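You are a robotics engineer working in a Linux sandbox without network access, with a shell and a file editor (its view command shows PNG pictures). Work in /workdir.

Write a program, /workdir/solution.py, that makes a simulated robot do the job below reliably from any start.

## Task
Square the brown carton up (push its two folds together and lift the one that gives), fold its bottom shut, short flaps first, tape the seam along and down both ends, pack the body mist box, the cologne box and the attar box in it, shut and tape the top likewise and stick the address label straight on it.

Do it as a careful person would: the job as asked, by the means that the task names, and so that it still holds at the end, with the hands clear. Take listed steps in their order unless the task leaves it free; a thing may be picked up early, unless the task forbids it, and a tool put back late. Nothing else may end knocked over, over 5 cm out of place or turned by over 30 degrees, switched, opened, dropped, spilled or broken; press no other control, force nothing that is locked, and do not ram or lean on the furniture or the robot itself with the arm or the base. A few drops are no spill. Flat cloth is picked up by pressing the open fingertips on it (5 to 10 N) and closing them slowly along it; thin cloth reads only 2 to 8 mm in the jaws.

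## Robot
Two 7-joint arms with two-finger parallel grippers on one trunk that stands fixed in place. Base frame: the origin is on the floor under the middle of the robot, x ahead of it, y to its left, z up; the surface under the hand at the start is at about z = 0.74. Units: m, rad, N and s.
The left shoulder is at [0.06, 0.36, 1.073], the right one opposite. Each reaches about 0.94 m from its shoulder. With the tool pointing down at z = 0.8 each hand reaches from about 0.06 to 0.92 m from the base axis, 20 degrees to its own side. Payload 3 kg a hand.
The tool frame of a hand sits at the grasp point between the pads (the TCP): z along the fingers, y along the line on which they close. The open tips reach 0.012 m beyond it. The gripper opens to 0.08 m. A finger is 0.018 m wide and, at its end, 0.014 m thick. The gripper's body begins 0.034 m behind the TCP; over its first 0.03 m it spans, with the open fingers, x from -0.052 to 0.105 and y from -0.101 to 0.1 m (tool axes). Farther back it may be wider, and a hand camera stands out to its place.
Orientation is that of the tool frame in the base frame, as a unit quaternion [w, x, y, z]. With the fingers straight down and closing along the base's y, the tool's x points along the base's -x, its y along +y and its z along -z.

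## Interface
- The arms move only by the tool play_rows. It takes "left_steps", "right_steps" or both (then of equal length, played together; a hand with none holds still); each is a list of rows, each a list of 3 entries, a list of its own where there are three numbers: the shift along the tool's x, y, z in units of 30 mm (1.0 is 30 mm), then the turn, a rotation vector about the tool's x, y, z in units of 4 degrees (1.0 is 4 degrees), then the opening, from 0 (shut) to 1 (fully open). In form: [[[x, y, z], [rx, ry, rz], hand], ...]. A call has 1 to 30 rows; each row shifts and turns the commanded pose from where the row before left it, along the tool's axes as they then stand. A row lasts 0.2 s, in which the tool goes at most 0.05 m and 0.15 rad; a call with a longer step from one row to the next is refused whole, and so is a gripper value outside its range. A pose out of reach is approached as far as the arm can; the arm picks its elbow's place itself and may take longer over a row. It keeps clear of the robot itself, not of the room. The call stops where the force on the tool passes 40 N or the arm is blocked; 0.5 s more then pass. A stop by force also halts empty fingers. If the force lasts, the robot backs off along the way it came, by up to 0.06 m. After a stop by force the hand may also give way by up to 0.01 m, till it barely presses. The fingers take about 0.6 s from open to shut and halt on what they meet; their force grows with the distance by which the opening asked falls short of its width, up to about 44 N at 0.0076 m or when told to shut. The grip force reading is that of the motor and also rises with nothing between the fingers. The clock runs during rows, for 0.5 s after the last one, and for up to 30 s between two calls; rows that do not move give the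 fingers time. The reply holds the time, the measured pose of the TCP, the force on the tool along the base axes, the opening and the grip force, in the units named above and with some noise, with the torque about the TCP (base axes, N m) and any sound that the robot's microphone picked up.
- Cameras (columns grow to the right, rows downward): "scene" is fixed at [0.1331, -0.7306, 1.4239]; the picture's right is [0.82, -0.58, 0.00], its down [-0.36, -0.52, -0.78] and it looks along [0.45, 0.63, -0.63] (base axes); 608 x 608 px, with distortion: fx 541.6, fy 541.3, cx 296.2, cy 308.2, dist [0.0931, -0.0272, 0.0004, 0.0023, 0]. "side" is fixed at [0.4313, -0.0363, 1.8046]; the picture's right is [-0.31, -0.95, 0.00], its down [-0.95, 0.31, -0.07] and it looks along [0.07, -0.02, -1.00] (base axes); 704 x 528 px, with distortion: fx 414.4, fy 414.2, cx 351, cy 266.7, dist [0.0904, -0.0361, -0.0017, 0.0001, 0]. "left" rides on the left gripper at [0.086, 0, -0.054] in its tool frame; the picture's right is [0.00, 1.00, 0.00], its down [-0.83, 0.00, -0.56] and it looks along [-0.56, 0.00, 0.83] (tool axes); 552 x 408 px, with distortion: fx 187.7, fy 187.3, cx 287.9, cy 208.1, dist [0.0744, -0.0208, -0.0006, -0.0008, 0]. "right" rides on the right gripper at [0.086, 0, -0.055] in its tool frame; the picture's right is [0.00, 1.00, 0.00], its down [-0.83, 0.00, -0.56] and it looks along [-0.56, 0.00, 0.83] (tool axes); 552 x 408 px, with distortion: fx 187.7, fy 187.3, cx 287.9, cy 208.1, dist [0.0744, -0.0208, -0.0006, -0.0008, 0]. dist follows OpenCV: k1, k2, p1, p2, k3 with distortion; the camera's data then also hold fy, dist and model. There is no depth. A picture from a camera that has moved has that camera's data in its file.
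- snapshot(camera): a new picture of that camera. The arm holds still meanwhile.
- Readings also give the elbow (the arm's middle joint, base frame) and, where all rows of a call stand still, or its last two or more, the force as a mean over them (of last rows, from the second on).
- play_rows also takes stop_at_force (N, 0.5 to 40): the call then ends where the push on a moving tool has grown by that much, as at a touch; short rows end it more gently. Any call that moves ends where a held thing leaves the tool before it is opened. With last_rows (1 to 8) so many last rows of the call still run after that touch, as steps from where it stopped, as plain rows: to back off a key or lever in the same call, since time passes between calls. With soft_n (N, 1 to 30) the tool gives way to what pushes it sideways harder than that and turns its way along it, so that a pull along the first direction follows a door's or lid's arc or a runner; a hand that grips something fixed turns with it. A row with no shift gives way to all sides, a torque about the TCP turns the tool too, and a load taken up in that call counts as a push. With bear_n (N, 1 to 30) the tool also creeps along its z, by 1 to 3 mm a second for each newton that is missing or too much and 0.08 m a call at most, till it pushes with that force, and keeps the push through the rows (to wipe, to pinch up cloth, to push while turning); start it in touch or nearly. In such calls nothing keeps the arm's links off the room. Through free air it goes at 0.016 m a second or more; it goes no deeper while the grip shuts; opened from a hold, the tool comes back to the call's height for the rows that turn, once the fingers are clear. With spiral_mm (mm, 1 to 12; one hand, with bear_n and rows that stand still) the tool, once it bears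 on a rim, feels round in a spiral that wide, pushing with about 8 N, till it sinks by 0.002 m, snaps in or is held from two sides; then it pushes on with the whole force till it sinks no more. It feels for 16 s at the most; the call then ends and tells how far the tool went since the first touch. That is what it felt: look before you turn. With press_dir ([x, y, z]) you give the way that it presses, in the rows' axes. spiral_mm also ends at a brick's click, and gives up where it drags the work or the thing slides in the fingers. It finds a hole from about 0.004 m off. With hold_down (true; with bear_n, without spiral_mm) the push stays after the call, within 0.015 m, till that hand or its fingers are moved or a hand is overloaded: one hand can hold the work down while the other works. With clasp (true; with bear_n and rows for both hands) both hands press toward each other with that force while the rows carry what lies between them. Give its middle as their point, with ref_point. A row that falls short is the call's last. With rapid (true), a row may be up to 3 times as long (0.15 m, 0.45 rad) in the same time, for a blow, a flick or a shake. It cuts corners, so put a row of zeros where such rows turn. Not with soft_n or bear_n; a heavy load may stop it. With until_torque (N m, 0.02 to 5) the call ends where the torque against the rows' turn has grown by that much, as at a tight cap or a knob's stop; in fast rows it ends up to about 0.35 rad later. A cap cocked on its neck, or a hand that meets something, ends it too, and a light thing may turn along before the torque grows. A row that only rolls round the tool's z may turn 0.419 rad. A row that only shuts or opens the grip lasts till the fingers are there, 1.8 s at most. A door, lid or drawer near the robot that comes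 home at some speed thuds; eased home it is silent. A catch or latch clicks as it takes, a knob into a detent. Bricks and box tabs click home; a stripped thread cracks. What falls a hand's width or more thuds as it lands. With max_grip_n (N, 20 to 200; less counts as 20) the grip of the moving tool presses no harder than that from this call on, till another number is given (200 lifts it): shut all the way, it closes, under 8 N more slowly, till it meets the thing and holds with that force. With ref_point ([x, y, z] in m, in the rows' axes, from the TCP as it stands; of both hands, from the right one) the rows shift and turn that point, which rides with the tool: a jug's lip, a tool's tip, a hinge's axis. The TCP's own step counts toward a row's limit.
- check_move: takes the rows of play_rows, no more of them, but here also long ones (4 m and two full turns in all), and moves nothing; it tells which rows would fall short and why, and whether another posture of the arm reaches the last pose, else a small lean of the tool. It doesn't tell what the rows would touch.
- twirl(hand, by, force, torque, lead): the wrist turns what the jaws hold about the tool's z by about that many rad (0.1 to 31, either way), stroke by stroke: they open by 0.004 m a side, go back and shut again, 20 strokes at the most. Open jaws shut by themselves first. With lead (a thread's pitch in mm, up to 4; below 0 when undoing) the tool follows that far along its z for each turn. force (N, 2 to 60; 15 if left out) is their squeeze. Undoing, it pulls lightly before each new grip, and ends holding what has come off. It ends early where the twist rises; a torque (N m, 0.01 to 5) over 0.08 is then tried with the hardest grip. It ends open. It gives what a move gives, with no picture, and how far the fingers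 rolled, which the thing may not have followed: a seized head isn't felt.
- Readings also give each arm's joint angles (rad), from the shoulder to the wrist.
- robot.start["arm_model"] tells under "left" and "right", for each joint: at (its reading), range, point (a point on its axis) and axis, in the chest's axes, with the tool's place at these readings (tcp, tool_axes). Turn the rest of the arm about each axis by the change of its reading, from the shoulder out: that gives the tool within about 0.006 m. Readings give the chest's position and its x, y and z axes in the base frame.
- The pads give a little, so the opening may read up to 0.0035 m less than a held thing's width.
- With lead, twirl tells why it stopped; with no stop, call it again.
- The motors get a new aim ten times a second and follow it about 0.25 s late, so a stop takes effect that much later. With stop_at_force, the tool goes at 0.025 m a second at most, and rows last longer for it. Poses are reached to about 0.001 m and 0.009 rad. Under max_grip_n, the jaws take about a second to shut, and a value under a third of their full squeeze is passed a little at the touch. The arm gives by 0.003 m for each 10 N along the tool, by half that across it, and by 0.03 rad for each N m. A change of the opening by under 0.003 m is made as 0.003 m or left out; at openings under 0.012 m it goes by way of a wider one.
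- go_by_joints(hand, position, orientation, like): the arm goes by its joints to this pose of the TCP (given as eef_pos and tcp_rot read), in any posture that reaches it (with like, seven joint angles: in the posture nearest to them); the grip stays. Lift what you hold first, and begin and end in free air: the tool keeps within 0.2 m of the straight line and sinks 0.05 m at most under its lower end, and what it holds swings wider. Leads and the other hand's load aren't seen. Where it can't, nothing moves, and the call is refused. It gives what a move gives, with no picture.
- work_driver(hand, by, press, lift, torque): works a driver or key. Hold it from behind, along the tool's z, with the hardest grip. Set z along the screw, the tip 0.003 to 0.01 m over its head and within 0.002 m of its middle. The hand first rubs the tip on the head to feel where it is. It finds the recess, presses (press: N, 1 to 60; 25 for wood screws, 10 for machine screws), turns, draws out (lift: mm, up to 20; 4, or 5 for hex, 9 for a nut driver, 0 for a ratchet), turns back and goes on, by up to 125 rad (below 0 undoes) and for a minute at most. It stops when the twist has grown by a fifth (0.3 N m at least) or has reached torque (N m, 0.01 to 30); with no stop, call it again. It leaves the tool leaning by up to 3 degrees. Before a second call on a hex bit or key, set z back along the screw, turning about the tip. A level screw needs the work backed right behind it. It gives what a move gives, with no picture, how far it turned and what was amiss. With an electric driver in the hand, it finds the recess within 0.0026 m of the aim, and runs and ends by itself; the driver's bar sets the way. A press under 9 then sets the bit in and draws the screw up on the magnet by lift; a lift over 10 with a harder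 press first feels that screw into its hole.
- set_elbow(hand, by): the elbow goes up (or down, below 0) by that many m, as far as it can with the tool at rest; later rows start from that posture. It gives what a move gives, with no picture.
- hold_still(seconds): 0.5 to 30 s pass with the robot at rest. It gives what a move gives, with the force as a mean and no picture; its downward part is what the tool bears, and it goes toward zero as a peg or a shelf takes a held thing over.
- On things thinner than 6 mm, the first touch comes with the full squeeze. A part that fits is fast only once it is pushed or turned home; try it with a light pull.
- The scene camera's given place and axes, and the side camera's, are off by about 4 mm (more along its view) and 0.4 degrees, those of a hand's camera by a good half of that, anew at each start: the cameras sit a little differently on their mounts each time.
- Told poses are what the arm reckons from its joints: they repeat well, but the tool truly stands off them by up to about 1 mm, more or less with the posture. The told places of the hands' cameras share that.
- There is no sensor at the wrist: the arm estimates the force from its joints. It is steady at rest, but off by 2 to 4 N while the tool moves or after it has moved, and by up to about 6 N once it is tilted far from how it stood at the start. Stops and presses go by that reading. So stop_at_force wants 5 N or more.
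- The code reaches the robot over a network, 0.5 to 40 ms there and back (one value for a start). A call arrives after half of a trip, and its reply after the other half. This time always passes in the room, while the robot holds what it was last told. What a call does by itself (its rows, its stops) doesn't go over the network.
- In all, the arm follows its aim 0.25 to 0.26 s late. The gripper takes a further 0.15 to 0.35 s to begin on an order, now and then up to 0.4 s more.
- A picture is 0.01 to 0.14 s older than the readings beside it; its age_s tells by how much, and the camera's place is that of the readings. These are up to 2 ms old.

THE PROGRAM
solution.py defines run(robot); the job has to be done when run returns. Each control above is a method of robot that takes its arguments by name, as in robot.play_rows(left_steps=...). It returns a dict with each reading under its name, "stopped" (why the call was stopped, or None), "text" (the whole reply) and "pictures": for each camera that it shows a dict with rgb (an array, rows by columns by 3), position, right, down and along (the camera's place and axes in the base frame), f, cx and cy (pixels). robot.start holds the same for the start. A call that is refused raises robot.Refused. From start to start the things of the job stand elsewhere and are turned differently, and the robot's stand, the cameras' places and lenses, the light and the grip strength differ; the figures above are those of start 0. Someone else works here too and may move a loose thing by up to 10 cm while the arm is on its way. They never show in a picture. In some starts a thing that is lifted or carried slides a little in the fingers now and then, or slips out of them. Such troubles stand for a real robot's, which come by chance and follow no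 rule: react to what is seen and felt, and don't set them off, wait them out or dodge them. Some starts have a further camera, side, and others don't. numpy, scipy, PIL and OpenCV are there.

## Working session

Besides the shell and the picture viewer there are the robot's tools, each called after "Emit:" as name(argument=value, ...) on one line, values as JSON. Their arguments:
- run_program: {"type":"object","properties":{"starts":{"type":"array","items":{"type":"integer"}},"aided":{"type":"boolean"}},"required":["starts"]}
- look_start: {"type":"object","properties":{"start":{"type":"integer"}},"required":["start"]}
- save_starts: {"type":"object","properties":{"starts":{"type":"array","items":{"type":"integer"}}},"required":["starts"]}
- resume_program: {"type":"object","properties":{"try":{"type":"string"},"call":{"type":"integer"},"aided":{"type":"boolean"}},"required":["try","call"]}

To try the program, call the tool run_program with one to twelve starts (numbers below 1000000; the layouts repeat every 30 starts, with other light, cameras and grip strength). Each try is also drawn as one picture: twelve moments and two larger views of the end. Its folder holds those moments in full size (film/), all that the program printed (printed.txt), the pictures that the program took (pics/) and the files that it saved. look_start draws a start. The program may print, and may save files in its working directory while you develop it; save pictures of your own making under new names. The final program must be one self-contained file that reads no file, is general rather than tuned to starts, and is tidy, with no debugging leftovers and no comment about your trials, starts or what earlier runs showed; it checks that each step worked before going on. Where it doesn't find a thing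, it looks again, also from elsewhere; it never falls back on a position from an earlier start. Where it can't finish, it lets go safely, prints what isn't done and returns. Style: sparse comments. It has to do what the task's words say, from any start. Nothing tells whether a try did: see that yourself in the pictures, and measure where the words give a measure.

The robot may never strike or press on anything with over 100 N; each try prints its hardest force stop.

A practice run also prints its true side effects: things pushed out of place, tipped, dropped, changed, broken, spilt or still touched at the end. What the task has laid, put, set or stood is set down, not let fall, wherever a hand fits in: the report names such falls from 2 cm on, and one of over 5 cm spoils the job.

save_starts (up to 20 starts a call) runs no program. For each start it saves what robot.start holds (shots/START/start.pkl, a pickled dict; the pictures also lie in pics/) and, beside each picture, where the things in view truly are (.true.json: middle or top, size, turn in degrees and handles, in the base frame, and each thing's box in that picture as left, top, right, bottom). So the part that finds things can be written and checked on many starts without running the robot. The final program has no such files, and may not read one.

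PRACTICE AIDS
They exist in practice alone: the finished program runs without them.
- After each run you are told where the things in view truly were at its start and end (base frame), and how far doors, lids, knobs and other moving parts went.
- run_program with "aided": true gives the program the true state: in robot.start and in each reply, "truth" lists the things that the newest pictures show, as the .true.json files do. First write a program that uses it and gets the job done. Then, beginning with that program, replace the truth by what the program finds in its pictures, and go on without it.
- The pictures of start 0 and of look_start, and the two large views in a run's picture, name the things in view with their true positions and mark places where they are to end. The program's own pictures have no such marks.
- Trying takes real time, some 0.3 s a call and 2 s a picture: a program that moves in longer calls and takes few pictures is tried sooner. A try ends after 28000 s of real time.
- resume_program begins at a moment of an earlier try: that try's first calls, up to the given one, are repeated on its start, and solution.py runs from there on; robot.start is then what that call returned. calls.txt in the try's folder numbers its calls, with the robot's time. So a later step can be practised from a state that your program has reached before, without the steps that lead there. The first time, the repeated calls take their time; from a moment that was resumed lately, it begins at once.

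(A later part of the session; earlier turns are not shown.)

```bash
cd /workdir; cat src/j_job.py
```

```text
# ---------------------------------------------------------------- the job

def need(condition, trouble):
    if not condition:
        raise Failed(trouble)


def hands(pair):
    return dict(zip(HANDS, pair))


class Roller:
    """Leads the gun's roller over the carton with a steady push, and learns from the push where both truly are.

    The push twists the gun in the fingers. That pries weak fingers apart, which then bear more, like a soft spring.
    """

    def __init__(self, arms, carton):
        self.arms, self.carton = arms, carton
        self.offsets, self.doubt = np.zeros(3), np.diag([0.004, 0.003, 0.003]) ** 2
        self.point, self.idle, self.slack = UP_FIRST_END[0], None, None
        self.strength = 0.024 * arms.squeeze(R)

    @staticmethod
    def effect(slope):
        """How the offsets (the roller's along and across the gun, the carton's along the seam) move the contact."""
        return vec((cos(slope), sin(slope), -1), (0, 0, 0), (sin(slope), -cos(slope), 0))

    @staticmethod
    def lever(point):
        return 0.179 * sin(point[3] + 10 - point[2])

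    def twist(self, point, force):
        return force * self.lever(point) - 0.28 * cos(point[3] - 10)

    def give(self, point):
        return 0.00025 + 0.033 * self.lever(point) ** 2

    def hand(self, point, force=0.0, clear=0.0):
        """The pose to ask for, so that arm and fingers, yielding to the force, have the roller at the point."""
        t, twist = rolling(*point, 0.00025 * force - clear), self.twist(point, force)
        pry = math.copysign(0.44 * math.log(max(1, abs(twist) / self.strength)), twist)
        bend = turn(Y, deg(0.033 * force * self.lever(point) + pry), t[:3, 3])
        return self.carton @ pose(-self.effect(point[3]) @ self.offsets) @ bend @ t

    def learn(self, point, excess):
        row = vec(cos(point[2]), 0, sin(point[2])) @ self.effect(point[3])
        gain = self.doubt @ row / (row @ self.doubt @ row + (0.0004 + self.give(point)) ** 2)
        self.offsets += gain * excess
        self.doubt += 0.0006 ** 2 * np.eye(3) - np.outer(gain, row @ self.doubt)

    def lag(self, point):
        roller = apply(self.carton @ rolling(*point) @ inv(GUN_GRIP), ROLLER)
        return roller - apply(self.arms.measured(R) @ inv(self.arms.aim[R]), roller)

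    def hop(self, points):
        """Goes without pressing, as round an edge where the roller would catch, and notes the readings in free air."""
        self.arms.move(right=[self.hand(point, clear=clear) for *point, clear in points], speed=0.03, spin=0.25, rest=2)
        self.idle, self.slack = self.arms.force(R), self.lag(points[-1][:4])

    def press(self, point, force):
        """Returns the push: from the force reading, and on a long lever rather from how far the roller lags."""
        arms, give, self.point = self.arms, self.give(point), point
        arms.move(right=self.hand(point, force), speed=0.03, spin=0.25, rest=2)
        need(arms.width(R) > 0.015, "the tape gun slipped out of the fingers")
        pushes = self.idle - arms.force(R), (self.lag(point) - self.slack) / give
        facing = self.carton[:3, :3] @ vec(cos(point[2]), 0, sin(point[2]))
        push = np.average(pushes, 0, [0.0007 ** 2, give ** 2]) @ facing
        self.learn(point, (push - force) * give - 0.001 * (push < 1.5))
        return push

    def touch(self, point):
        need(any(self.press(point, 2.5) > 1.5 for _ in range(10)), "the roller did not meet the carton")

    def force(self, point):
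        """Enough for the tape to stick, and more where the fingers bear it."""
        return max([5] + [force for force in range(6, 11) if abs(self.twist(point, force)) < 0.85 * self.strength])

    def roll(self, points):
        """The tape is heard to rip off its roll as long as it sticks."""
        more, stuck = 1.0, False
        for point in points:
            force = self.force(point)
            while self.press(point, more * force) < force * (0.8 if "rip" in self.arms.heard else 1.1):
                more *= 1.08
                need(more < 1.7, "the roller lost the carton")
            stuck, self.arms.heard = stuck or "rip" in self.arms.heard, ""
        need(stuck, "the tape did not stick")

    def cut(self):
        for point in CUTTING:
            self.press(point, 5)
            if self.arms.heard.endswith("snap"):
                return
        raise Failed("the tape was not cut")

    def leave(self):
        self.arms.move(right=[self.hand(self.point, clear=clear) for clear in (0.005, 0.035)], speed=0.05, spin=0.3)


class Job:
    """Each step can be begun anew after a failure."""

    def __init__(self, robot):
        self.arms = Arms(robot)
        self.scene = Scene(self.arms)
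        self.loose, self.loads, self.homes, self.lost = list(BOXES), {}, {}, []
        self.stands, self.rooms, self.parked = {}, {}, {}
        self.middle, self.upright, self.aloft = None, False, False

    def steps(self):
        return [("finding the things", self.look), ("squaring the carton up", self.erect),
                ("folding the short bottom flaps", self.fold_short), ("shutting and taping the bottom", self.shut),
                ("turning the carton over", self.turn_over), ("opening the top", self.splay),
                *(("packing the " + name, functools.partial(self.pack, name)) for name in BOXES),
                ("folding the short top flaps", self.fold_short), ("shutting and taping the top", self.shut),
                ("sticking the label on", self.stick_label)]

    def attempt(self, step, tries=6):
        for left in reversed(range(tries)):
            try:
                return step()
            except Failed:
                self.let_go()
                if not left or self.loads:
                    raise

    def let_go(self):
        for _ in range(4):
            with contextlib.suppress(Failed):
                try:
                    return self.put_down()
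                finally:
                    self.back_off()

    def put_down(self):
        arms = self.arms
        if self.aloft:
            drop = min(arms.aim[h][2, 3] for h in HANDS) - TABLE - 0.105
            arms.feel(6, **{h: above(arms.aim[h], -drop) for h in HANDS})
            self.aloft = False
        arms.move(**arms.aim, rest=4)
        for hand, (name, width, _) in list(self.loads.items()):
            if arms.width(hand) < width - 0.007:
                self.lost.append(self.loads.pop(hand)[0])
            else:
                arms.rise(hand, level=TABLE + 0.25 if name in BOXES else 1.15)
                self.put(hand, self.homes[name])

    def back_off(self):
        arms = self.arms
        for hand in HANDS:
            if arms.width(hand) < 0.03 and hand not in self.loads:
                arms.grip([hand], 0.05)
        arms.feel(15, **{h: arms.aim[h] @ shift(z=-0.04) for h in HANDS})
        for hand in R, L:
            try:
                arms.rest(hand)
            except Failed:
                arms.unwind(hand, freely=arms.aim[hand][2, 3] > TABLE + 0.1)
                raise

    # ------------------------------------------------------------ room to work

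    def look(self):
        scene = self.scene
        scene.survey([GUN, "label", "leaflet", "flat carton", *BOXES])
        self.middle = flat_pose(max(0.53, scene.near + 0.12), 0, TABLE + 0.26, -90)
        for stage, beside in ("bottom", None), ("erect", "bottom"), ("pack", None), ("top", "pack"), ("turned", "pack"):
            rim, yaws, keys, body = STAGES[stage]
            near = self.stands.get(beside, self.middle)
            stand = scene.best_stand(rim, yaws, lambda frames: self.fitness(stage, frames) - detours(near, frames))
            way = scene.way(stand, near, carton_shape(rim)) if beside else stand
            self.stands[stage] = stand
            self.rooms[stage] = np.vstack([room_for(stand, keys), moved(stand, body), moved(way, carton_shape(rim))])
        del self.rooms["top"]

    def fitness(self, stage, frames):
        """How well the stage can be worked with the carton in each frame, and the gun and the label be taken."""
        scene, chain = self.scene, self.arms.chains[R]
        scores = [scene.rate(frames, *STAGES[stage][2:])]
        if stage in ("bottom", "top"):
            at_gun = balls(chain.links(chain.postures(scene.places[GUN] @ GUN_GRIP)[0])[0], GIRTH / 2)
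            scores.append([clearance(at_gun, [(t @ ON_SEAM, (0.06, 0.1, 0.25))]) / 0.03 for t in frames])
        if stage == "bottom":
            scores.append(np.maximum(scene.rate(frames, LIFTING), scores[0] - 0.8))
        if stage == "top":
            at_label = moved(scene.places["label"] @ vec(shift(0.05), pose()) @ LABEL_GRIP, hand_shape(0.04))
            scores.append([clearance(at_label, carton_blocks(t, SPLAYED)[:1]) / 0.02 for t in frames])
        return np.min(scores, 0)

    def settle(self, stage):
        """Carries the open carton by its long flaps, just over the table, to where the stage is worked."""
        arms, scene, goal = self.arms, self.scene, self.stands[stage]
        for _ in range(4):
            scene.measure_carton()
            self.make_room()
            if alike(scene.carton, goal, 0.012, 4) or np.abs(scene.flaps[2:]).max() > 28:
                return
            way = scene.way(scene.carton, goal, carton_shape(goal[2, 3]))
            arms.reach(*scene.carton @ pinching(0.035), grip=0.07)
            need(not arms.feel(8, **hands(scene.carton @ pinching(0))), "the fingers came down on the carton")
            arms.grip(HANDS, 0, 20)
            need(min(map(arms.width, HANDS)) > 0.001, "the fingers missed the flaps")
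            arms.both([t @ pinching(0.008) for t in way] + [goal @ pinching(0)], speed=0.08, spin=0.5, rest=1)
            arms.grip(HANDS, 0.06)
            scene.carton, scene.flaps[2:] = goal, 0
        raise Failed("the carton could not be carried to its place")

    def make_room(self):
        for _ in range(6):
            if not self.attempt(self.park):
                return

    def park(self):
        """Moves aside a box that is in the way, or that the hand could not take for packing. False if there is none."""
        scene = self.scene
        self.find_lost()
        room, later = np.vstack(list(self.rooms.values())), carton_blocks(self.stands["pack"], SPLAYED)
        todo, kept = [], {}
        for name in self.loose:
            place = scene.places[name]
            score, grip = self.best_grip(name, PACKING_GRIPS, scene.blocks(name, "flat carton") + later)
            score = min(score, clearance(room, [(place @ shift(z=BOX[2]), BOX)]) / 0.04)
            if score < (0 if place is self.parked.get(name) else 0.4):
                todo.append(name)
            else:
                kept[name] = moved(place @ grip, hand_shape(0.07))
        stuck = [name for name in todo if self.best_grip(name, PARKING_GRIPS, scene.around(*BOXES))[0] < -0.3]
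        if stuck:
            self.draw_out(stuck[0])
        elif todo:
            near = [n for n in self.loose if any(gap(scene.places[n], scene.places[k])[0] < 0.17 for k in todo)]
            name = max(near, key=lambda n: min(0.5, self.best_grip(n, PARKING_GRIPS)[0]) + 0.45 * (n in todo))
            grip = self.take_box(name, PARKING_GRIPS)
            room = np.vstack([room, *(hand for other, hand in kept.items() if other != name)])
            self.parked[name] = above(scene.parking(name, grip, room, later), scene.places[name][2, 3] - TABLE)
            self.put(L, self.parked[name])
        return bool(todo)

    def draw_out(self, name):
        """Slides a box, with the fingertips on its top, to where the hand has room to take it."""
        arms, scene = self.arms, self.scene
        place, blocks = scene.places[name], scene.around(*BOXES)

        def merit(way):
            end = way[-1] @ inv(way[0]) @ place
            room = clearance(moved(way, hand_shape(0.015)), scene.around(name))
            room += clearance(moved(end, BOX_SHAPE), blocks)
            return room + min(0, arms.chains[L].postures(way)[1].min()) + scene.on_table(end[None, :2, 3])[0]

        way = max((drawing(place, rot(Z, yaw)[:, 0]) for yaw in range(0, 360, 15)), key=merit)
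        arms.reach(above(way[-1], 0.02), grip=0.015)
        self.lost.append(name)
        need(not arms.feel(10, left=way[0]), f"the hand cannot get at the {name}")
        depth = arms.press({L: way[0]}, {L: -Z}, 6, 0.0004, first=0.004)[L]
        arms.move(above(way[-1], -depth - 0.002), speed=0.04)

    # ------------------------------------------------------------ taking and putting

    def find_lost(self):
        if self.lost:
            if self.scene.carton is not None and GUN not in self.lost:
                self.scene.measure_carton()
            self.scene.survey(self.lost)
            self.arms.rest(*HANDS)
            if GUN in self.lost:
                self.fetch_gun()
            self.lost = []

    def fetch_gun(self):
        """Brings the fallen gun back to its place, in more than one go if it has to be turned over or round."""
        arms, scene, home = self.arms, self.scene, self.homes[GUN]
        for _ in range(5):
            place, blocks = scene.places[GUN], scene.around(GUN)
            if np.less(gap(place, home), (0.04, 0.25)).all():
                return
            goals = [home @ turn(Z, yaw) for yaw in (0, 30, -30, 60, -60, 90)]
            room = moved([pose(), shift(0.17 * (place[2, 2] < 0))], GUN_SHAPE)
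            goals.sort(key=lambda goal: clearance(moved(goal, room), blocks) < 0)
            ways = [fetching(place, goal, camera, lean) for goal in goals for lean in (0, 22) for camera in (-X, X)]
            grip, *way = max(ways, key=lambda way: min(0.5, *scene.rate(way, AT_GUN, blocks=blocks)))
            arms.reach(right=above(grip, 0.05), grip=0.08)
            if self.grasp(R, grip, 0.07, (0.017, 0.036), 200 if place[2, 2] > -0.5 else 20):
                try:
                    arms.move(right=at_height(grip, way[0][2, 3]), speed=0.08)
                    arms.travel(right=way[0])
                    arms.move(right=way[:-1], speed=0.06)
                finally:
                    if arms.width(R) > 0.015:
                        arms.feel(15, right=at_height(arms.aim[R], way[-1][2, 3]))
                    arms.grip([R], 0.08)
            scene.survey([GUN], [R])
        raise Failed("the fallen tape gun could not be brought back")

    def hover(self, name, hands_at):
        """Goes over a thing, and follows it until a look from there agrees with the look before."""
        scene = self.scene
        for _ in range(5):
            place = scene.places[name]
            views = hands_at(place)
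            if not scene.see(name, scene.look_from(**views), within=0.13):
                scene.survey([name], list(views))
            elif alike(place, scene.places[name], 0.008, 6):
                return scene.places[name]
        raise Failed(f"the {name} was not found where it was")
< truncated lines 309-424 >
...05, grip=0.05)
        need(not arms.feel(12, **hands(above(flat @ at_folds(0.014), 0.003))), "the fingers came down on something")
        arms.both([flat @ at_folds(0.007), flat @ at_folds(0)], speed=0.012, rest=2)
        arms.both(flat @ lifting_fold(5), speed=0.012)
        arms.both([flat @ lifting_fold(angle) for angle in range(10, 26, 5)], speed=0.04, rest=2)
        need((arms.force(R) - arms.force(L)) @ flat[:3, 0] > 9, "the fold did not come up")
        return flat

    def erect(self):
        arms, scene = self.arms, self.scene
        if scene.carton is not None:
            return
        flat = self.squeeze()
        ends = [apply(t, (-0.009, 0, TIP)) for t in lifting_fold(25)]
        slope = deg(math.asin(unit(ends[1] - ends[0])[2]))
        low = flat @ pose((ends[0] + ends[1]) / 2, rot(Y, -slope))
        frames = [above(low, z) for z in (0.025, 0.05, 0.075)]
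        frames += [blend(frames[-1], self.middle, min(1, f)) for f in np.arange(1, 16) / 5]
        angles = np.interp(range(18), (0, 7, 10, 17), (28, 38, 55, 100))
        tilts = [(np.interp(a, (25, 55, 100), (8 - slope, 20, 90)), np.interp(a, (25, 55, 100), (20 + slope, 30, 90)))
                 for a in angles]
        self.aloft = True
        arms.both([frame @ between_folds(a, tilt) for frame, a, tilt in zip(frames, angles, tilts)] + [
            self.middle @ between_folds(OVERBEND)], speed=0.08, spin=0.5)
        line = self.stands["erect"] @ FOLD_LINE
        frames = [self.middle @ turn(X, -roll) for roll in range(10, 91, 10)]
        frames += [blend(frames[-1], above(line, 0.1), f) for f in (0.25, 0.5, 0.75, 1)] + [above(line, 0.02)]
        arms.both([frame @ between_folds(OVERBEND) for frame in frames], speed=0.08, spin=0.5)
        arms.both([line @ between_folds(OVERBEND), line @ between_folds(60, gap_width=0.02)], speed=0.04)
        scene.carton, self.aloft = self.stands["erect"], False
        del scene.places["flat carton"], self.rooms["flat"]
        self.withdraw(turn(X, -90) @ between_folds(90, gap_width=0.1))

    def withdraw(self, pair):
        """Level hands turn down again only where they point across their forearms, lest a wrist lock."""
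        self.arms.reach(*above(self.middle, 0.11) @ pair, level=TABLE + 0.37)
        self.arms.rest(*HANDS)

    # ------------------------------------------------------------ folding and taping

    def fold_short(self):
        scene = self.scene
        for _ in range(4):
            scene.measure_carton()
            if scene.flaps[:2].min() < 62:
                self.push_short()
            elif scene.flaps[2:].min() < -25:
                self.raise_long()
            else:
                return
        raise Failed("the flaps did not stay folded")

    def push_short(self):
        """Bends the short flaps well past shut, since they spring back, and leaves along their arc."""
        arms, scene = self.arms, self.scene
        way = [(-0.02, 0.045), (0.028, 0.032), (0.028, 0), (0.024, -0.02 if self.upright else -0.024),
               (0.04, -0.014), (0.042, 0.004), (0.035, 0.03), (0.02, 0.1)]
        way = [scene.carton @ pushing(*point, tilt=20 * self.upright)
               for point in [(-0.08, 0.02), (-0.06, 0.02), (-0.045, 0.028)] * self.upright + way]
        arms.reach(*way[0], grip=0.08)
        arms.both(way[1:-4], speed=0.04, rest=10)
        arms.both(way[-4:], speed=0.05)
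        scene.flaps[:2], scene.skew = 80, 0.0

    def raise_long(self):
        arms, scene = self.arms, self.scene
        arms.reach(*scene.carton @ raising(-65), grip=0.06)
        arms.both([scene.carton @ raising(angle) for angle in range(-55, 16, 10)], speed=0.04, rest=10)
        arms.both([scene.carton @ raising(angle) for angle in (0, -15, -30, -45)], speed=0.06)
        scene.flaps[2:] = -10

    def shut(self):
        arms, scene = self.arms, self.scene
        self.settle("top" if self.upright else "bottom")
        if scene.flaps[2:].min() < 40:
            self.fold_long()
            scene.measure_carton()
        if scene.flaps[2:].min() < 75 or not scene.is_taped():
            self.hold_seam()
            self.tape()
            need(scene.is_taped(), "the tape does not lie along the seam and down both ends")
        arms.rest(*HANDS)

    def hold_seam(self):
        arms, scene = self.arms, self.scene
        arms.rest(R)
        on_seam = scene.carton @ ON_SEAM
        arms.reach(above(on_seam, 0.055), level=on_seam[2, 3] + 0.1, grip=0.08)
        arms.play({L: [(above(on_seam, z), np.interp(z, (0.005, 0.045), (0.045, 0.08)))
                       for z in np.linspace(0.05, 0, 13)]})
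        self.hold(on_seam, 20)
        scene.flaps[:] = 90
        scene.measure_carton([R])

    def fold_long(self):
        """Pushes one long flap after the other shut by its edge; they spring back half way."""
        arms, scene = self.arms, self.scene
        carton = scene.carton

        def edge(out, first, last):
            return [carton @ on_edge(out, angle) for angle in np.linspace(first, last, 2 + int(abs(last - first) / 12))]

        near, far = np.where(scene.flaps[2:] > 20, scene.flaps[2:], np.minimum(scene.flaps[2:], 0)) - 12
        arms.reach(carton @ ON_SHORT_FLAPS, carton @ shift(y=0.05, z=0.03) @ on_edge(Y, far), grip=0.08)
        arms.move(right=carton @ on_edge(Y, far), speed=0.08)
        arms.move(right=edge(Y, far, 56), speed=0.035, rest=1)
        arms.move([above(arms.aim[L], 0.03), carton @ OVER_NEAR_FLAP], speed=0.1)
        arms.reach(carton @ shift(y=-0.02) @ on_edge(-Y, near), level=carton[2, 3] + 0.1)
        arms.move(right=edge(Y, 56, 88), speed=0.035)
        arms.move(edge(-Y, near, 28), speed=0.035, rest=2)
        arms.move(right=edge(Y, 88, 40) + [carton @ shift(y=0.06, z=0.05) @ on_edge(Y, 40)], speed=0.08)
        arms.move(edge(-Y, 28, 88), speed=0.035, rest=15)
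        arms.move(edge(-Y, 88, 40), speed=0.08)
        scene.flaps[2:] = 50

    def hold(self, start, force):
        """The left hand, which already bears on the flaps, goes down until it holds the carton with that force."""
        for depth in np.arange(0.002, 0.016, 0.0015):
            self.arms.move(above(start, -depth), speed=0.02, rest=2)
            if self.arms.force(L)[2] > force - 3:
                return
        raise Failed("the hand did not come down on the flaps")

    def tape(self):
        arms, carton = self.arms, self.scene.carton
        self.take(R, GUN, lambda: GUN_GRIP, 0.06, (0.017, 0.027), 200)
        roller = Roller(arms, carton)
        arms.reach(right=roller.hand(UP_FIRST_END[0], clear=0.025), level=carton[2, 3] + 0.24)
        self.check_load(R)
        try:
            self.roll_tape(roller)
        finally:
            self.homes[GUN] = self.homes[GUN] @ shift(-np.clip(roller.offsets[0], -0.02, 0.02))
            roller.leave()
        arms.move(above(arms.aim[L], 0.1), above(arms.aim[R], 0.1), speed=0.12)
        arms.move(right=carton @ rolling(0, 0.1, -90, -105), speed=0.15)
        self.put(R, self.homes[GUN])

    def roll_tape(self, roller):
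        """The left hand holds the carton all along, and steps off the seam when the roller has the flaps."""
        arms, carton = self.arms, self.scene.carton
        arms.heard = ""
        roller.hop([(*UP_FIRST_END[0], 0.012)])
        roller.touch(UP_FIRST_END[0])
        roller.roll(UP_FIRST_END)
        roller.hop(ROUND_FIRST_EDGE)
        roller.roll(ONTO_SEAM)
        arms.move(above(arms.aim[L], 0.04), speed=0.05)
        arms.travel(carton @ shift(0, -0.01, 0.04) @ BESIDE_SEAM, grip=0.08)
        arms.move([above(carton @ BESIDE_SEAM, 0.015), carton @ BESIDE_SEAM], speed=0.05)
        self.hold(carton @ BESIDE_SEAM, 16)
        roller.roll(ALONG_SEAM)
        roller.hop(ROUND_SECOND_EDGE)
        roller.touch(DOWN_SECOND_END[0])
        roller.roll(DOWN_SECOND_END)
        roller.cut()

    # ------------------------------------------------------------ packing

    def swivel(self, goal):
        """Moves the upended carton, which has no flaps to be taken by, between the fingertips of both hands."""
        arms, scene, start = self.arms, self.scene, self.scene.carton
        arms.reach(*start @ hugging(0.025), grip=0.04)
        arms.press(hands(start @ hugging(0.006)), {L: start[:3, 1], R: -start[:3, 1]}, 9, 0.0003, first=0.006)
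        hold = inv(start) @ vec(arms.aim[L], arms.aim[R])
        way = [above(t, 0.008) for t in scene.way(start, goal, carton_shape(UPENDED))]
        arms.both([t @ hold for t in (*way, goal)] + [goal @ hugging(0.025)], speed=0.04, spin=0.4)
        scene.carton = goal
        scene.measure_carton()

    def turn_over(self):
        arms, scene = self.arms, self.scene
        if self.upright:
            return
        scene.measure_carton()
        if scene.rate(scene.carton, LIFTING)[0] < -0.5:
            self.swivel(self.stands["erect"])
        start = scene.carton @ DIAGONAL
        end = self.stands["turned"] @ TURNED_DIAGONAL
        arms.reach(*above(self.middle, 0.11) @ clasping(0.1, 76), grip=0.036)
        arms.reach(*start @ clasping(0.025, 76))
        inward = {L: start[:3, 0], R: -start[:3, 0]}
        depth = arms.press(hands(start @ clasping(0.006, 76)), inward, 10, 0.0004, first=0.006)
        width = 0.006 - (depth[L] + depth[R]) / 2
        frames = [blend(above(start, 0.11), self.middle, f) for f in np.linspace(0, 1, 5)]
        frames += [self.middle @ turn(X, -spin) for spin in range(20, 181, 20)]
        frames += [blend(frames[-1], above(end, 0.11), f) for f in (0.25, 0.5, 0.75, 1)]
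        self.aloft = True
        arms.both([above(start, 0.043) @ clasping(width, 76), *(frame @ clasping(width, 90) for frame in frames),
                   above(end, 0.025) @ clasping(width, 104)], speed=0.08, spin=0.55)
        arms.both(end @ clasping(width, 104), speed=0.025, rest=2)
        arms.both(above(end, 0.002) @ clasping(0.025, 104), speed=0.04)
        scene.carton, scene.flaps[:], self.upright, self.aloft = self.stands["turned"], 0, True, False
        del self.rooms["bottom"]
        self.withdraw(turn(X, 180) @ clasping(0.1, 104))

    def splay(self):
        """Bends the top flaps out of the hand's way."""
        arms, scene = self.arms, self.scene
        self.settle("pack")
        for axis, most in (Y, -80), (X, -98):
            arms.reach(*scene.carton @ splaying(axis, 16), grip=0.04, level=TABLE + 0.25)
            arms.both([scene.carton @ splaying(axis, angle) for angle in np.linspace(0, most, 9)], speed=0.04, rest=5)
            arms.both([scene.carton @ splaying(axis, angle) for angle in np.linspace(most, 0.35 * most, 4)], speed=0.06)
        scene.flaps[:] = SPLAYED
        scene.measure_carton()
        need((scene.flaps - SPLAYED).max() < 24, "the top flaps did not stay open")
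        self.stands["pack"], self.rooms = scene.carton, {"pack": moved(scene.carton, SPLAYED_SHAPE)}
        arms.rest(*HANDS)

    def pack(self, name):
        arms, scene = self.arms, self.scene
        if name not in self.lost or not scene.is_packed(name):
            self.find_lost()
            if self.best_grip(name, PACKING_GRIPS)[0] < 0:
                self.make_room()
            goal = scene.carton @ BOX_PLACES[-len(self.loose)]
            self.take_box(name, PACKING_GRIPS)
            self.carry(L, above(goal, 0.18))
            arms.move(above(goal, 0.05), speed=0.1)
            arms.feel(10, left=goal)
            self.check_load(L)
            arms.grip([L], arms.width(L) + 0.01)
            self.lost.append(self.loads.pop(L)[0])
            need(scene.is_packed(name), f"the {name} is not in the carton")
        self.lost.remove(name)
        self.loose.remove(name)
        del scene.places[name]

    # ------------------------------------------------------------ the label

    def take_label(self):
        """Pinches the label's corner from the side, or aslant if it is too far off. Returns how it is held."""
        arms = self.arms
        place = self.hover("label", lambda at: {R: at @ pose((0.02, -0.03, FEEDER + 0.13), axes(-Z, -Y))})
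        slants = [(yaw, place @ turn(Z, yaw, LABEL_GRIP[:3, 3])) for yaw in range(0, -41, -8)]
        margins = arms.chains[R].postures([t @ shift(0.05) @ LABEL_GRIP for _, t in slants])[1]
        yaw, place = slants[np.minimum(0.05, margins).argmax()]
        arms.reach(right=place @ shift(0.05) @ LABEL_GRIP, grip=0.04, level=TABLE + 0.22)
        arms.move(right=place @ LABEL_GRIP, speed=0.04, rest=1)
        arms.move(right=above(place @ LABEL_GRIP, 0.006), speed=0.006, grip=0, max_grip_n=20, rest=3)
        peeling = [place @ shift(x, -0.002, z) @ LABEL_GRIP for x, z in ((0, 0.012), (0.003, 0.03), (0.008, 0.1))]
        arms.move(right=peeling, speed=0.03)
        return turn(Y, -yaw) @ LABEL_HELD

    def stick_label(self):
        arms, scene = self.arms, self.scene
        scene.measure_carton()
        arms.rest(*HANDS)
        if scene.see_label(scene.carton @ LABEL_PLACE) is None:
            arms.rest(L)
            self.lay_label(self.take_label())
        lie = scene.see_label(scene.carton @ LABEL_PLACE)
        need(lie is not None and abs(yaw_of(lie)) < 8, "the label does not lie straight on the carton")
        arms.rest(*HANDS)

    def lay_label(self, held):
        """The right hand lays the label's free edge on, the left presses that down and then the rest."""
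        arms, scene, carton = self.arms, self.scene, self.scene.carton
        arms.reach(right=carton @ labelling(0.03) @ LABEL_HELD @ inv(held), level=TABLE + 0.22)
        slide = scene.see_label(arms.measured(R) @ held)
        need(slide is not None, "the label is not in the fingers")
        mend = LABEL_HELD @ inv(held if alike(slide, pose(), 0.006, 4) else held @ slide)
        arms.travel(carton @ shift(y=-0.02, z=0.09) @ ON_LABEL, carton @ labelling(0.03) @ mend)
        arms.move(right=carton @ labelling(0.0005) @ mend, speed=0.03, rest=2)
        arms.move(above(carton @ ON_LABEL, 0.01), grip=0.03, speed=0.08)
        arms.press({L: above(carton @ ON_LABEL, 0.004)}, {L: -Z}, 5, 0.0004, first=0.003)
        arms.move(right=carton @ labelling(0.004) @ mend, grip=0.008, rest=5)
        arms.move(right=[carton @ labelling(0.002, back) @ mend for back in (0.012, 0.04)], speed=0.025)
        arms.move(above(arms.aim[L], 0.02), carton @ labelling(0.05, 0.06), speed=0.06, grip=0.04)
        for across in 0.022, 0.044, -0.004:
            over = carton @ shift(y=across, z=0.004) @ ON_LABEL
            arms.move(above(over, 0.01), speed=0.06)
            arms.press({L: over}, {L: -Z}, 8, 0.0004, first=0.003)
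            arms.move(above(over, 0.01), speed=0.06)
        arms.rest(*HANDS)


def run(robot):
    job = Job(robot)
    steps = job.steps()
    for k, (_, step) in enumerate(steps):
        try:
            job.attempt(step)
        except (Failed, robot.Refused) as trouble:
            print(f"Stopped: {trouble}. Not done: " + "; ".join(name for name, _ in steps[k:]) + ".")
            return
```

```bash
cd /workdir; sed -n 305,428p src/j_job.py
```

```text
                scene.survey([name], list(views))
            elif alike(place, scene.places[name], 0.008, 6):
                return scene.places[name]
        raise Failed(f"the {name} was not found where it was")

    def best_grip(self, name, grips, blocks=None):
        frames = self.scene.places[name] @ grips
        on_end = self.scene.places[name][2, 3] > TABLE + 0.04
        scores = self.scene.rate(frames, AT_BOX, blocks=blocks or self.scene.around(name)) - 2 * on_end
        liking = 0.05 * (frames[:, 1, 0] - frames[:, 0, 0]) - 0.004 * np.arange(len(grips))
        best = (np.minimum(scores, 0.7) + liking).argmax()
        return scores[best], grips[best]

    def grasp(self, hand, goal, opening, widths, force):
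        """From over the goal, feels down to it and shuts. Goes up again unless the fingers then hold such a width."""
        arms = self.arms
        arms.move(**{hand: above(goal, 0.035)}, speed=0.05, grip=opening, rest=1)
        if not arms.feel(9, **{hand: goal}):
            arms.grip([hand], max(0, widths[0] - 0.02), force)
            if widths[0] < arms.width(hand) < widths[1]:
                return True
            arms.grip([hand], opening)
        arms.move(**{hand: above(goal, 0.05)}, speed=0.05)
        return False

    def take(self, hand, name, choose_grip, *fingers):
        """Lifts a thing, after a last look from just over it. Returns the grip."""
        arms = self.arms
        for _ in range(5):
            place = self.hover(name, lambda at: {hand: above(at @ choose_grip(), 0.14)})
            grip = choose_grip()
            arms.reach(**{hand: above(place @ grip, 0.05)}, level=arms.aim[hand][2, 3])
            if self.scene.still_there(name, hand) and self.grasp(hand, place @ grip, *fingers):
                self.loads[hand] = name, arms.width(hand), grip
                self.homes.setdefault(name, place)
                arms.move(**{hand: lifting(place, grip, arms.squeeze(hand))}, speed=0.04, spin=0.5)
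                return grip
        raise Failed(f"the {name} could not be taken")

    def take_box(self, name, grips):
        def choose_grip():
            score, grip = self.best_grip(name, grips)
            need(score > -0.3 or grips is PARKING_GRIPS, f"the {name} lies where it cannot be taken for packing")
            return grip

        self.homes.pop(name, None)
        return self.take(L, name, choose_grip, 0.07, (0.031, 0.057), 20)

    def check_load(self, hand):
        name, width, _ = self.loads[hand]
        need(self.arms.width(hand) > width - 0.007, f"the {name} slipped out of the fingers")

    def carry(self, hand, goal):
        """Carries the hand's load no higher than it takes to clear the other things."""
        arms, name = self.arms, self.loads[hand][0]
        way, shape, blocks = arms.swing(hand, goal), WITH_BOX if name in BOXES else WITH_GUN, self.scene.around(name)
        for level in np.arange(TABLE + 0.1, HIGH + 0.05, 0.035):
            heights = np.linspace(max(level, way[0][2, 3]), max(level, goal[2, 3]), len(way))
            if clearance(moved(list(map(at_height, way, heights)), shape), blocks) > 0.015:
                break
        arms.reach(**{hand: goal}, level=level)
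        self.check_load(hand)

    def put(self, hand, place):
        arms, (name, _, grip) = self.arms, self.loads[hand]
        way = lifting(place, grip, arms.squeeze(hand))[::-1]
        self.carry(hand, way[0])
        arms.move(**{hand: way}, speed=0.04, spin=0.5)
        arms.feel(8, **{hand: above(place @ grip, -0.001)})
        self.check_load(hand)
        arms.grip([hand], arms.width(hand) + 0.02)
        self.scene.places[name] = place
        del self.homes[name], self.loads[hand]
        arms.rise(hand, level=TABLE + 0.15)

    # ------------------------------------------------------------ squaring up

    def look_at_flat(self):
        def hands_at(place):
            middle = place[:3, 3]
            return {h: viewing(np.clip(middle + (-0.04, 0.17 * SIDE[h], 0.36), (0.38, -9, 0), (0.62, 9, 9)),
                               middle + (0.03, 0.03 * SIDE[h], 0), X) for h in HANDS}
        return self.hover("flat carton", hands_at)

    def lay_out(self):
        """Slides the flat carton to where both folds can be reached."""
        arms, scene = self.arms, self.scene
        spots = grid((0.1, 0.125, 0.15, 0.18, 0.22), np.arange(-0.25, 0.11, 0.04), (-100, -90, -80))
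        frames = vec(*(flat_pose(scene.near + x, y, TABLE, yaw) for x, y, yaw in spots))
        for _ in range(4):
            start = goal = self.look_at_flat()
            scores, score = scene.rate(frames, SQUEEZING, RISING_SHAPE), scene.rate(start, SQUEEZING, RISING_SHAPE)[0]
            if score < 0.5 * scores.max() or abs(yaw_of(start) + 92) > 16:
                goal = frames[np.argmax(scores - detours(start, frames))]
            way = scene.way(start, goal, FLAT_SHAPE)
            self.rooms["flat"] = np.vstack([room_for(goal, SQUEEZING),
                                            moved(start if goal is start else way, FLAT_SHAPE)])
            before = arms.last["clock"]
            self.make_room()
            if goal is start:
                return start if arms.last["clock"] == before else self.look_at_flat()
            options = [shift(y=y) @ turn(Z, yaw)
                       for yaw, y in grid((0, 20, -20, 35, -35), (0, 0.02, -0.02, 0.04, -0.04))
                       if abs(y) + 0.115 * abs(sin(yaw)) < 0.076]
            option = max(options, key=lambda t: min(0.7, scene.rate(way[::4] @ t, DRAGGING).min()))
            over = hands(start @ option @ dragging(0.02))
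            arms.reach(**over, grip=0.07, level=TABLE + 0.15)
            arms.press(over, {L: -Z, R: -Z}, 8, 0.0003, first=0.009)
            hold = inv(start) @ vec(arms.aim[L], arms.aim[R])
            arms.both([t @ hold for t in way[1:]], speed=0.06, spin=0.4, rest=1)
            scene.places["flat carton"] = goal
        raise Failed("the flat carton could not be slid clear")

    def squeeze(self):
        """Pushes the flat carton's folds together and lifts the right one."""
        arms, scene = self.arms, self.scene
        flat = self.lay_out()
        arms.reach(*above(flat @ at_folds(0.014), 0.05), level=TABLE + 0.15)
        need(scene.between_hands(flat), "the flat carton was not where it had been")
        arms.both(above(flat @ at_folds(0.014), 0.02), speed=0.05, grip=0.05)
        need(not arms.feel(12, **hands(above(flat @ at_folds(0.014), 0.003))), "the fingers came down on something")
        arms.both([flat @ at_folds(0.007), flat @ at_folds(0)], speed=0.012, rest=2)
        arms.both(flat @ lifting_fold(5), speed=0.012)
        arms.both([flat @ lifting_fold(angle) for angle in range(10, 26, 5)], speed=0.04, rest=2)
```

```bash
cd /workdir; cat src/c_arms.py; ls runs/073_start106 runs/073_start106/pics | head -120
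```

```text
# ---------------------------------------------------------------- arms

HIGH = 1.05


class Arms:
    """Turns poses in the base frame into rows and keeps track of what was commanded."""

    def __init__(self, robot):
        self.robot = robot
        self.last = robot.start
        self.chains = {h: Chain(robot.start["arm_model"][h], robot.start["chest position"]) for h in HANDS}
        self.aim = {h: self.measured(h) for h in HANDS}
        self.opening = {h: min(0.08, self.width(h)) for h in HANDS}
        self.agreed = {h: 4 for h in HANDS}
        self.heard = ""

    def measured(self, hand):
        w, x, y, z = self.last[hand + "_tcp_rot"]
        return pose(self.last[hand + "_eef_pos"], Rotation.from_quat([x, y, z, w]).as_matrix())

    def width(self, hand):
        return self.last[hand + "_grip_width"]

    def squeeze(self, hand):
        return self.last[hand + "_finger_force"]

    def force(self, hand):
        return np.array(self.last[hand + "_wrist_force"])

    def joints(self, hand):
        return np.array(self.last[hand + "_joint angles"])

    def play(self, steps, **options):
        """steps: for each hand a list of (pose, opening), one for each row."""
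        count = len(next(iter(steps.values())))
        size = math.ceil(count / math.ceil(count / 30))
        for first in range(0, count, size):
            rows = {}
            for hand, path in steps.items():
                at, rows[hand + "_steps"] = self.aim[hand], []
                for t, opening in path[first:first + size]:
                    move = at[:3, :3].T @ (t[:3, 3] - at[:3, 3]) / 0.03
                    spin = np.degrees(turn_between(at, t)) / 4
                    rows[hand + "_steps"].append([move.tolist(), spin.tolist(), min(1.0, float(opening) / 0.08)])
                    at = t
                self.aim[hand], self.opening[hand] = at, opening
            try:
                self.last = self.robot.play_rows(**rows, **options)
            except self.robot.Refused as why:
                self.last = {**self.last, "stopped": str(why), "text": ""}
            self.heard += " ".join(line for line in self.last["text"].splitlines() if line.startswith("heard"))
            self.check(steps)

    def check(self, hands):
        why = self.last["stopped"]
        astray = any(d > 0.02 or a > 0.15 for d, a in (gap(self.aim[h], self.measured(h)) for h in hands))
        if not why and (astray or "out of reach" in self.last["text"]):
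            why = "a pose was out of reach"
        if why:
            self.aim.update({h: self.measured(h) for h in hands})
            self.agreed.update({h: 0 for h in hands})
            raise Failed(why)

    def move(self, left=None, right=None, speed=0.22, spin=0.7, grip=None, rest=0, **options):
        """Goes through one pose or a list of poses with either hand or both in step."""
        paths = {h: np.reshape(p, (-1, 4, 4)) for h, p in ((L, left), (R, right)) if p is not None}
        opening = {h: self.opening[h] if grip is None else grip for h in paths}
        at = {h: self.aim[h] for h in paths}
        steps = {h: [] for h in paths}
        for k in range(max(map(len, paths.values()))):
            to = {h: p[min(k, len(p) - 1)] for h, p in paths.items()}
            seconds = max(max(d / speed, a / spin) for d, a in (gap(at[h], to[h]) for h in paths))
            count = max(1, math.ceil(seconds / 0.2 - 1e-6))
            for h in paths:
                steps[h] += [(blend(at[h], to[h], (i + 1) / count), opening[h]) for i in range(count)]
            at = to
        for h in paths:
            steps[h] += steps[h][-1:] * rest
        self.play(steps, **options)

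    def both(self, pairs, **options):
        self.move(*np.swapaxes(np.reshape(pairs, (-1, 2, 4, 4)), 0, 1), **options)

    def feel(self, force, **goals):
        """Goes slowly and stops at a touch of that force. True if it did."""
        try:
            self.move(**goals, speed=0.024, stop_at_force=force)
        except Failed:
            return True
        return False

    def swing(self, hand, goal):
        """A straight way to the goal that turns the wrist the way round that keeps it within its range."""
        at, chain = self.aim[hand], self.chains[hand]
        start = lean_and_yaw(at, 0)
        end = lean_and_yaw(goal, start[2])
        ways = [[pose(at[:3, 3] + (goal[:3, 3] - at[:3, 3]) * f, leaning(*(start + (e - start) * f)))
                 for f in np.linspace(0, 1, 9)] for e in (end, end - Z * math.copysign(360, end[2] - start[2]))]
        twists = np.unwrap(chain.postures(ways)[0][:, 6].reshape(2, -1))
        twists = twists[:, -1] - twists[:, 0] + self.joints(hand)[6]
        return ways[np.abs(twists - EASY[6]).argmin()]

    def travel(self, left=None, right=None, speed=0.22, spin=0.7, **options):
        """Goes through free air, where the measured pose shows how far the commanded one has crept."""
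        ways = {h: self.swing(h, goal) for h, goal in ((L, left), (R, right)) if goal is not None}
        ways = {h: [way[0], *self.chains[h].within_reach(way[1:])] for h, way in ways.items()}
        seconds = max(max(d / speed, a / spin) for way in ways.values() for d, a in map(gap, way, way[1:]))
        stages = np.linspace(0, 8, math.ceil(8 * seconds / 0.2 + 1e-3) + 1)[1:] - 1e-9
        self.move(**{h: [blend(way[int(s)], way[int(s) + 1], s % 1) for s in stages] for h, way in ways.items()},
                  speed=speed * 1.02, spin=spin * 1.02, **options)
        for hand in ways:
            if self.width(hand) > 0.03 or not self.agreed[hand]:
                self.agreed[hand] += 1
                self.aim[hand] = blend(self.aim[hand], self.measured(hand), 1 / min(5, self.agreed[hand]))
            self.unwind(hand)

    def rise(self, *hands, level=HIGH):
        low = {h: at_height(self.aim[h], level) for h in hands if self.aim[h][2, 3] < level - 0.01}
        if low:
            self.move(**{h: self.chains[h].within_reach([blend(self.aim[h], t, 0.5), t]) for h, t in low.items()},
                      speed=0.18)

    def reach(self, left=None, right=None, level=HIGH, **options):
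        """Goes up, across and down to the poses, slowly at the end."""
        goals = {h: t for h, t in ((L, left), (R, right)) if t is not None}
        self.rise(*goals, level=level)
        for hand in goals:
            self.unwind(hand, beyond=0.7)
        self.travel(**{h: above(t, max(0, level - t[2, 3])) for h, t in goals.items()}, **options)
        drop = max(level - t[2, 3] for t in goals.values())
        if drop > 0:
            heights = [z for z in (0.035, 0.02, 0.01) if z < drop] + [0]
            self.move(**{h: [blend(t, self.aim[h], z / drop) for z in heights] for h, t in goals.items()}, speed=0.15)

    def rest(self, *hands):
        aside = 0.33 + max([0] + [-SIDE[h] * self.aim[h][1, 3] for h in HANDS if h not in hands])
        self.reach(**{h: pose((0.48, SIDE[h] * aside, 1.1), down(-45 * SIDE[h])) for h in hands})
        for hand in hands:
            self.unwind(hand, freely=True)

    def grip(self, hands, opening, force=200):
        self.move(**{h: self.aim[h] for h in hands}, grip=opening, rest=5, max_grip_n=force)

    def press(self, starts, towards, force, give, reach=0.012, first=0.0):
        """From poses just clear of a thing, the hands go on until each pushes with that force. Returns how far.

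        give is how far a hand yields for each newton; the first step is `first` longer.
        """
        self.move(**starts, speed=0.05, rest=2)
        idle = {h: self.force(h) for h in starts}
        depth = {h: first + 0.6 * force * give for h in starts}
        for _ in range(10):
            self.move(**{h: pose(towards[h] * depth[h]) @ starts[h] for h in starts}, speed=0.015, rest=2)
            missing = {h: force - (idle[h] - self.force(h)) @ towards[h] for h in starts}
            if all(-0.5 * force < m < 0.2 * force for m in missing.values()):
                break
            depth = {h: depth[h] + 0.8 * missing[h] * give for h in starts}
            if max(depth.values()) > first + force * give + reach:
                raise Failed("a hand met nothing where it was to press")
        return depth

    def unwind(self, hand, beyond=0.25, freely=False):
        """Brings a twisted arm back to its comfortable posture; unless freely, in steps that hardly move the hand."""
        t, chain, now = self.aim[hand], self.chains[hand], self.joints(hand)
        easy = chain.postures(t)[0][0]
        twist = np.abs(easy - now).max()
        if twist <= beyond:
            return
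        count = round(twist / 0.5)
        way, margins = chain.postures([t] * (count + 1), np.linspace(now, easy, count + 1))
        if np.abs(np.diff(way, axis=0)).max() > 0.9 or margins[1:].min() < 0:
            way = [now, easy] if freely else []
        x, y, z, w = Rotation.from_matrix(t[:3, :3]).as_quat()
        for joints in way[1:]:
            try:
                self.last = self.robot.go_by_joints(hand=hand, position=t[:3, 3].tolist(), orientation=[w, x, y, z],
                                                    like=joints.tolist())
            except self.robot.Refused:
                return
            self.check([hand])
runs/073_start106:
calls.txt
d001_look_from.survey_left.pkl
d001_look_from.survey_left.png
d002_look_from.survey_right.pkl
d002_look_from.survey_right.png
d003_look_from.survey_left.pkl
d003_look_from.survey_left.png
d004_look_from.survey_right.pkl
d004_look_from.survey_right.png
d005_look_from.hover_left.pkl
d005_look_from.hover_left.png
d006_look_from.hover_right.pkl
d006_look_from.hover_right.png
d007_look_from.hover_left.pkl
d007_look_from.hover_left.png
d008_still_there.g_left.pkl
d008_still_there.g_left.png
d009_look_from.hover_left.pkl
d009_look_from.hover_left.png
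d010_still_there.g_left.pkl
d010_still_there.g_left.png
d011_look_from.hover_left.pkl
d011_look_from.hover_left.png
d012_still_there.g_left.pkl
d012_still_there.g_left.png
d013_look_from.hover_left.pkl
d013_look_from.hover_left.png
d014_look_from.hover_right.pkl
d014_look_from.hover_right.png
d015_between_hands.g_left.pkl
d015_between_hands.g_left.png
d016_between_hands.g_right.pkl
d016_between_hands.g_right.png
d017_look_from.measure_carton_left.pkl
d017_look_from.measure_carton_left.png
d018_look_from.measure_carton_right.pkl
d018_look_from.measure_carton_right.png
d019_look_from.measure_carton_left.pkl
d019_look_from.measure_carton_left.png
d020_look_from.measure_carton_right.pkl
d020_look_from.measure_carton_right.png
d021_look_from.measure_carton_left.pkl
d021_look_from.measure_carton_left.png
d022_look_from.measure_carton_right.pkl
d022_look_from.measure_carton_right.png
d023_look_from.measure_carton_left.pkl
d023_look_from.measure_carton_left.png
d024_look_from.measure_carton_right.pkl
d024_look_from.measure_carton_right.png
d025_look_from.measure_carton_left.pkl
d025_look_from.measure_carton_left.png
d026_look_from.measure_carton_right.pkl
d026_look_from.measure_carton_right.png
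d027_look_from.measure_carton_right.pkl
d027_look_from.measure_carton_right.png
d028_look_from.measure_carton_right.pkl
d028_look_from.measure_carton_right.png
d029_look_from.hover_right.pkl
d029_look_from.hover_right.png
d030_still_there.g_right.pkl
d030_still_there.g_right.png
d031_fail_scene.pkl
d031_fail_scene.png
d032_look_from.measure_carton_left.pkl
d032_look_from.measure_carton_left.png
d033_look_from.measure_carton_right.pkl
d033_look_from.measure_carton_right.png
d034_look_from.measure_carton_right.pkl
d034_look_from.measure_carton_right.png
d035_look_from.measure_carton_right.pkl
d035_look_from.measure_carton_right.png
d036_look_from.hover_right.pkl
d036_look_from.hover_right.png
d037_still_there.g_right.pkl
d037_still_there.g_right.png
d038_look_from.is_taped_left.pkl
d038_look_from.is_taped_left.png
d039_look_from.is_taped_right.pkl
d039_look_from.is_taped_right.png
d040_after3_scene.pkl
d040_after3_scene.png
d041_look_from.measure_carton_left.pkl
d041_look_from.measure_carton_left.png
d042_look_from.measure_carton_right.pkl
d042_look_from.measure_carton_right.png
d043_look_from.measure_carton_left.pkl
d043_look_from.measure_carton_left.png
d044_look_from.measure_carton_right.pkl
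d044_look_from.measure_carton_right.png
d045_look_from.measure_carton_left.pkl
d045_look_from.measure_carton_left.png
d046_look_from.measure_carton_right.pkl
d046_look_from.measure_carton_right.png
d047_look_from.measure_carton_left.pkl
d047_look_from.measure_carton_left.png
d048_look_from.measure_carton_right.pkl
d048_look_from.measure_carton_right.png
d049_look_from.hover_left.pkl
d049_look_from.hover_left.png
d050_still_there.g_left.pkl
d050_still_there.g_left.png
d051_look_from.is_packed_left.pkl
d051_look_from.is_packed_left.png
d052_look_from.hover_left.pkl
d052_look_from.hover_left.png
d053_still_there.g_left.pkl
d053_still_there.g_left.png
d054_look_from.is_packed_left.pkl
d054_look_from.is_packed_left.png
d055_look_from.hover_left.pkl
d055_look_from.hover_left.png
d056_still_there.g_left.pkl
d056_still_there.g_left.png
d057_look_from.is_packed_left.pkl
d057_look_from.is_packed_left.png
d058_look_from.measure_carton_left.pkl
d058_look_from.measure_carton_left.png
d059_look_from.measure_carton_right.pkl
d059_look_from.measure_carton_right.png
```

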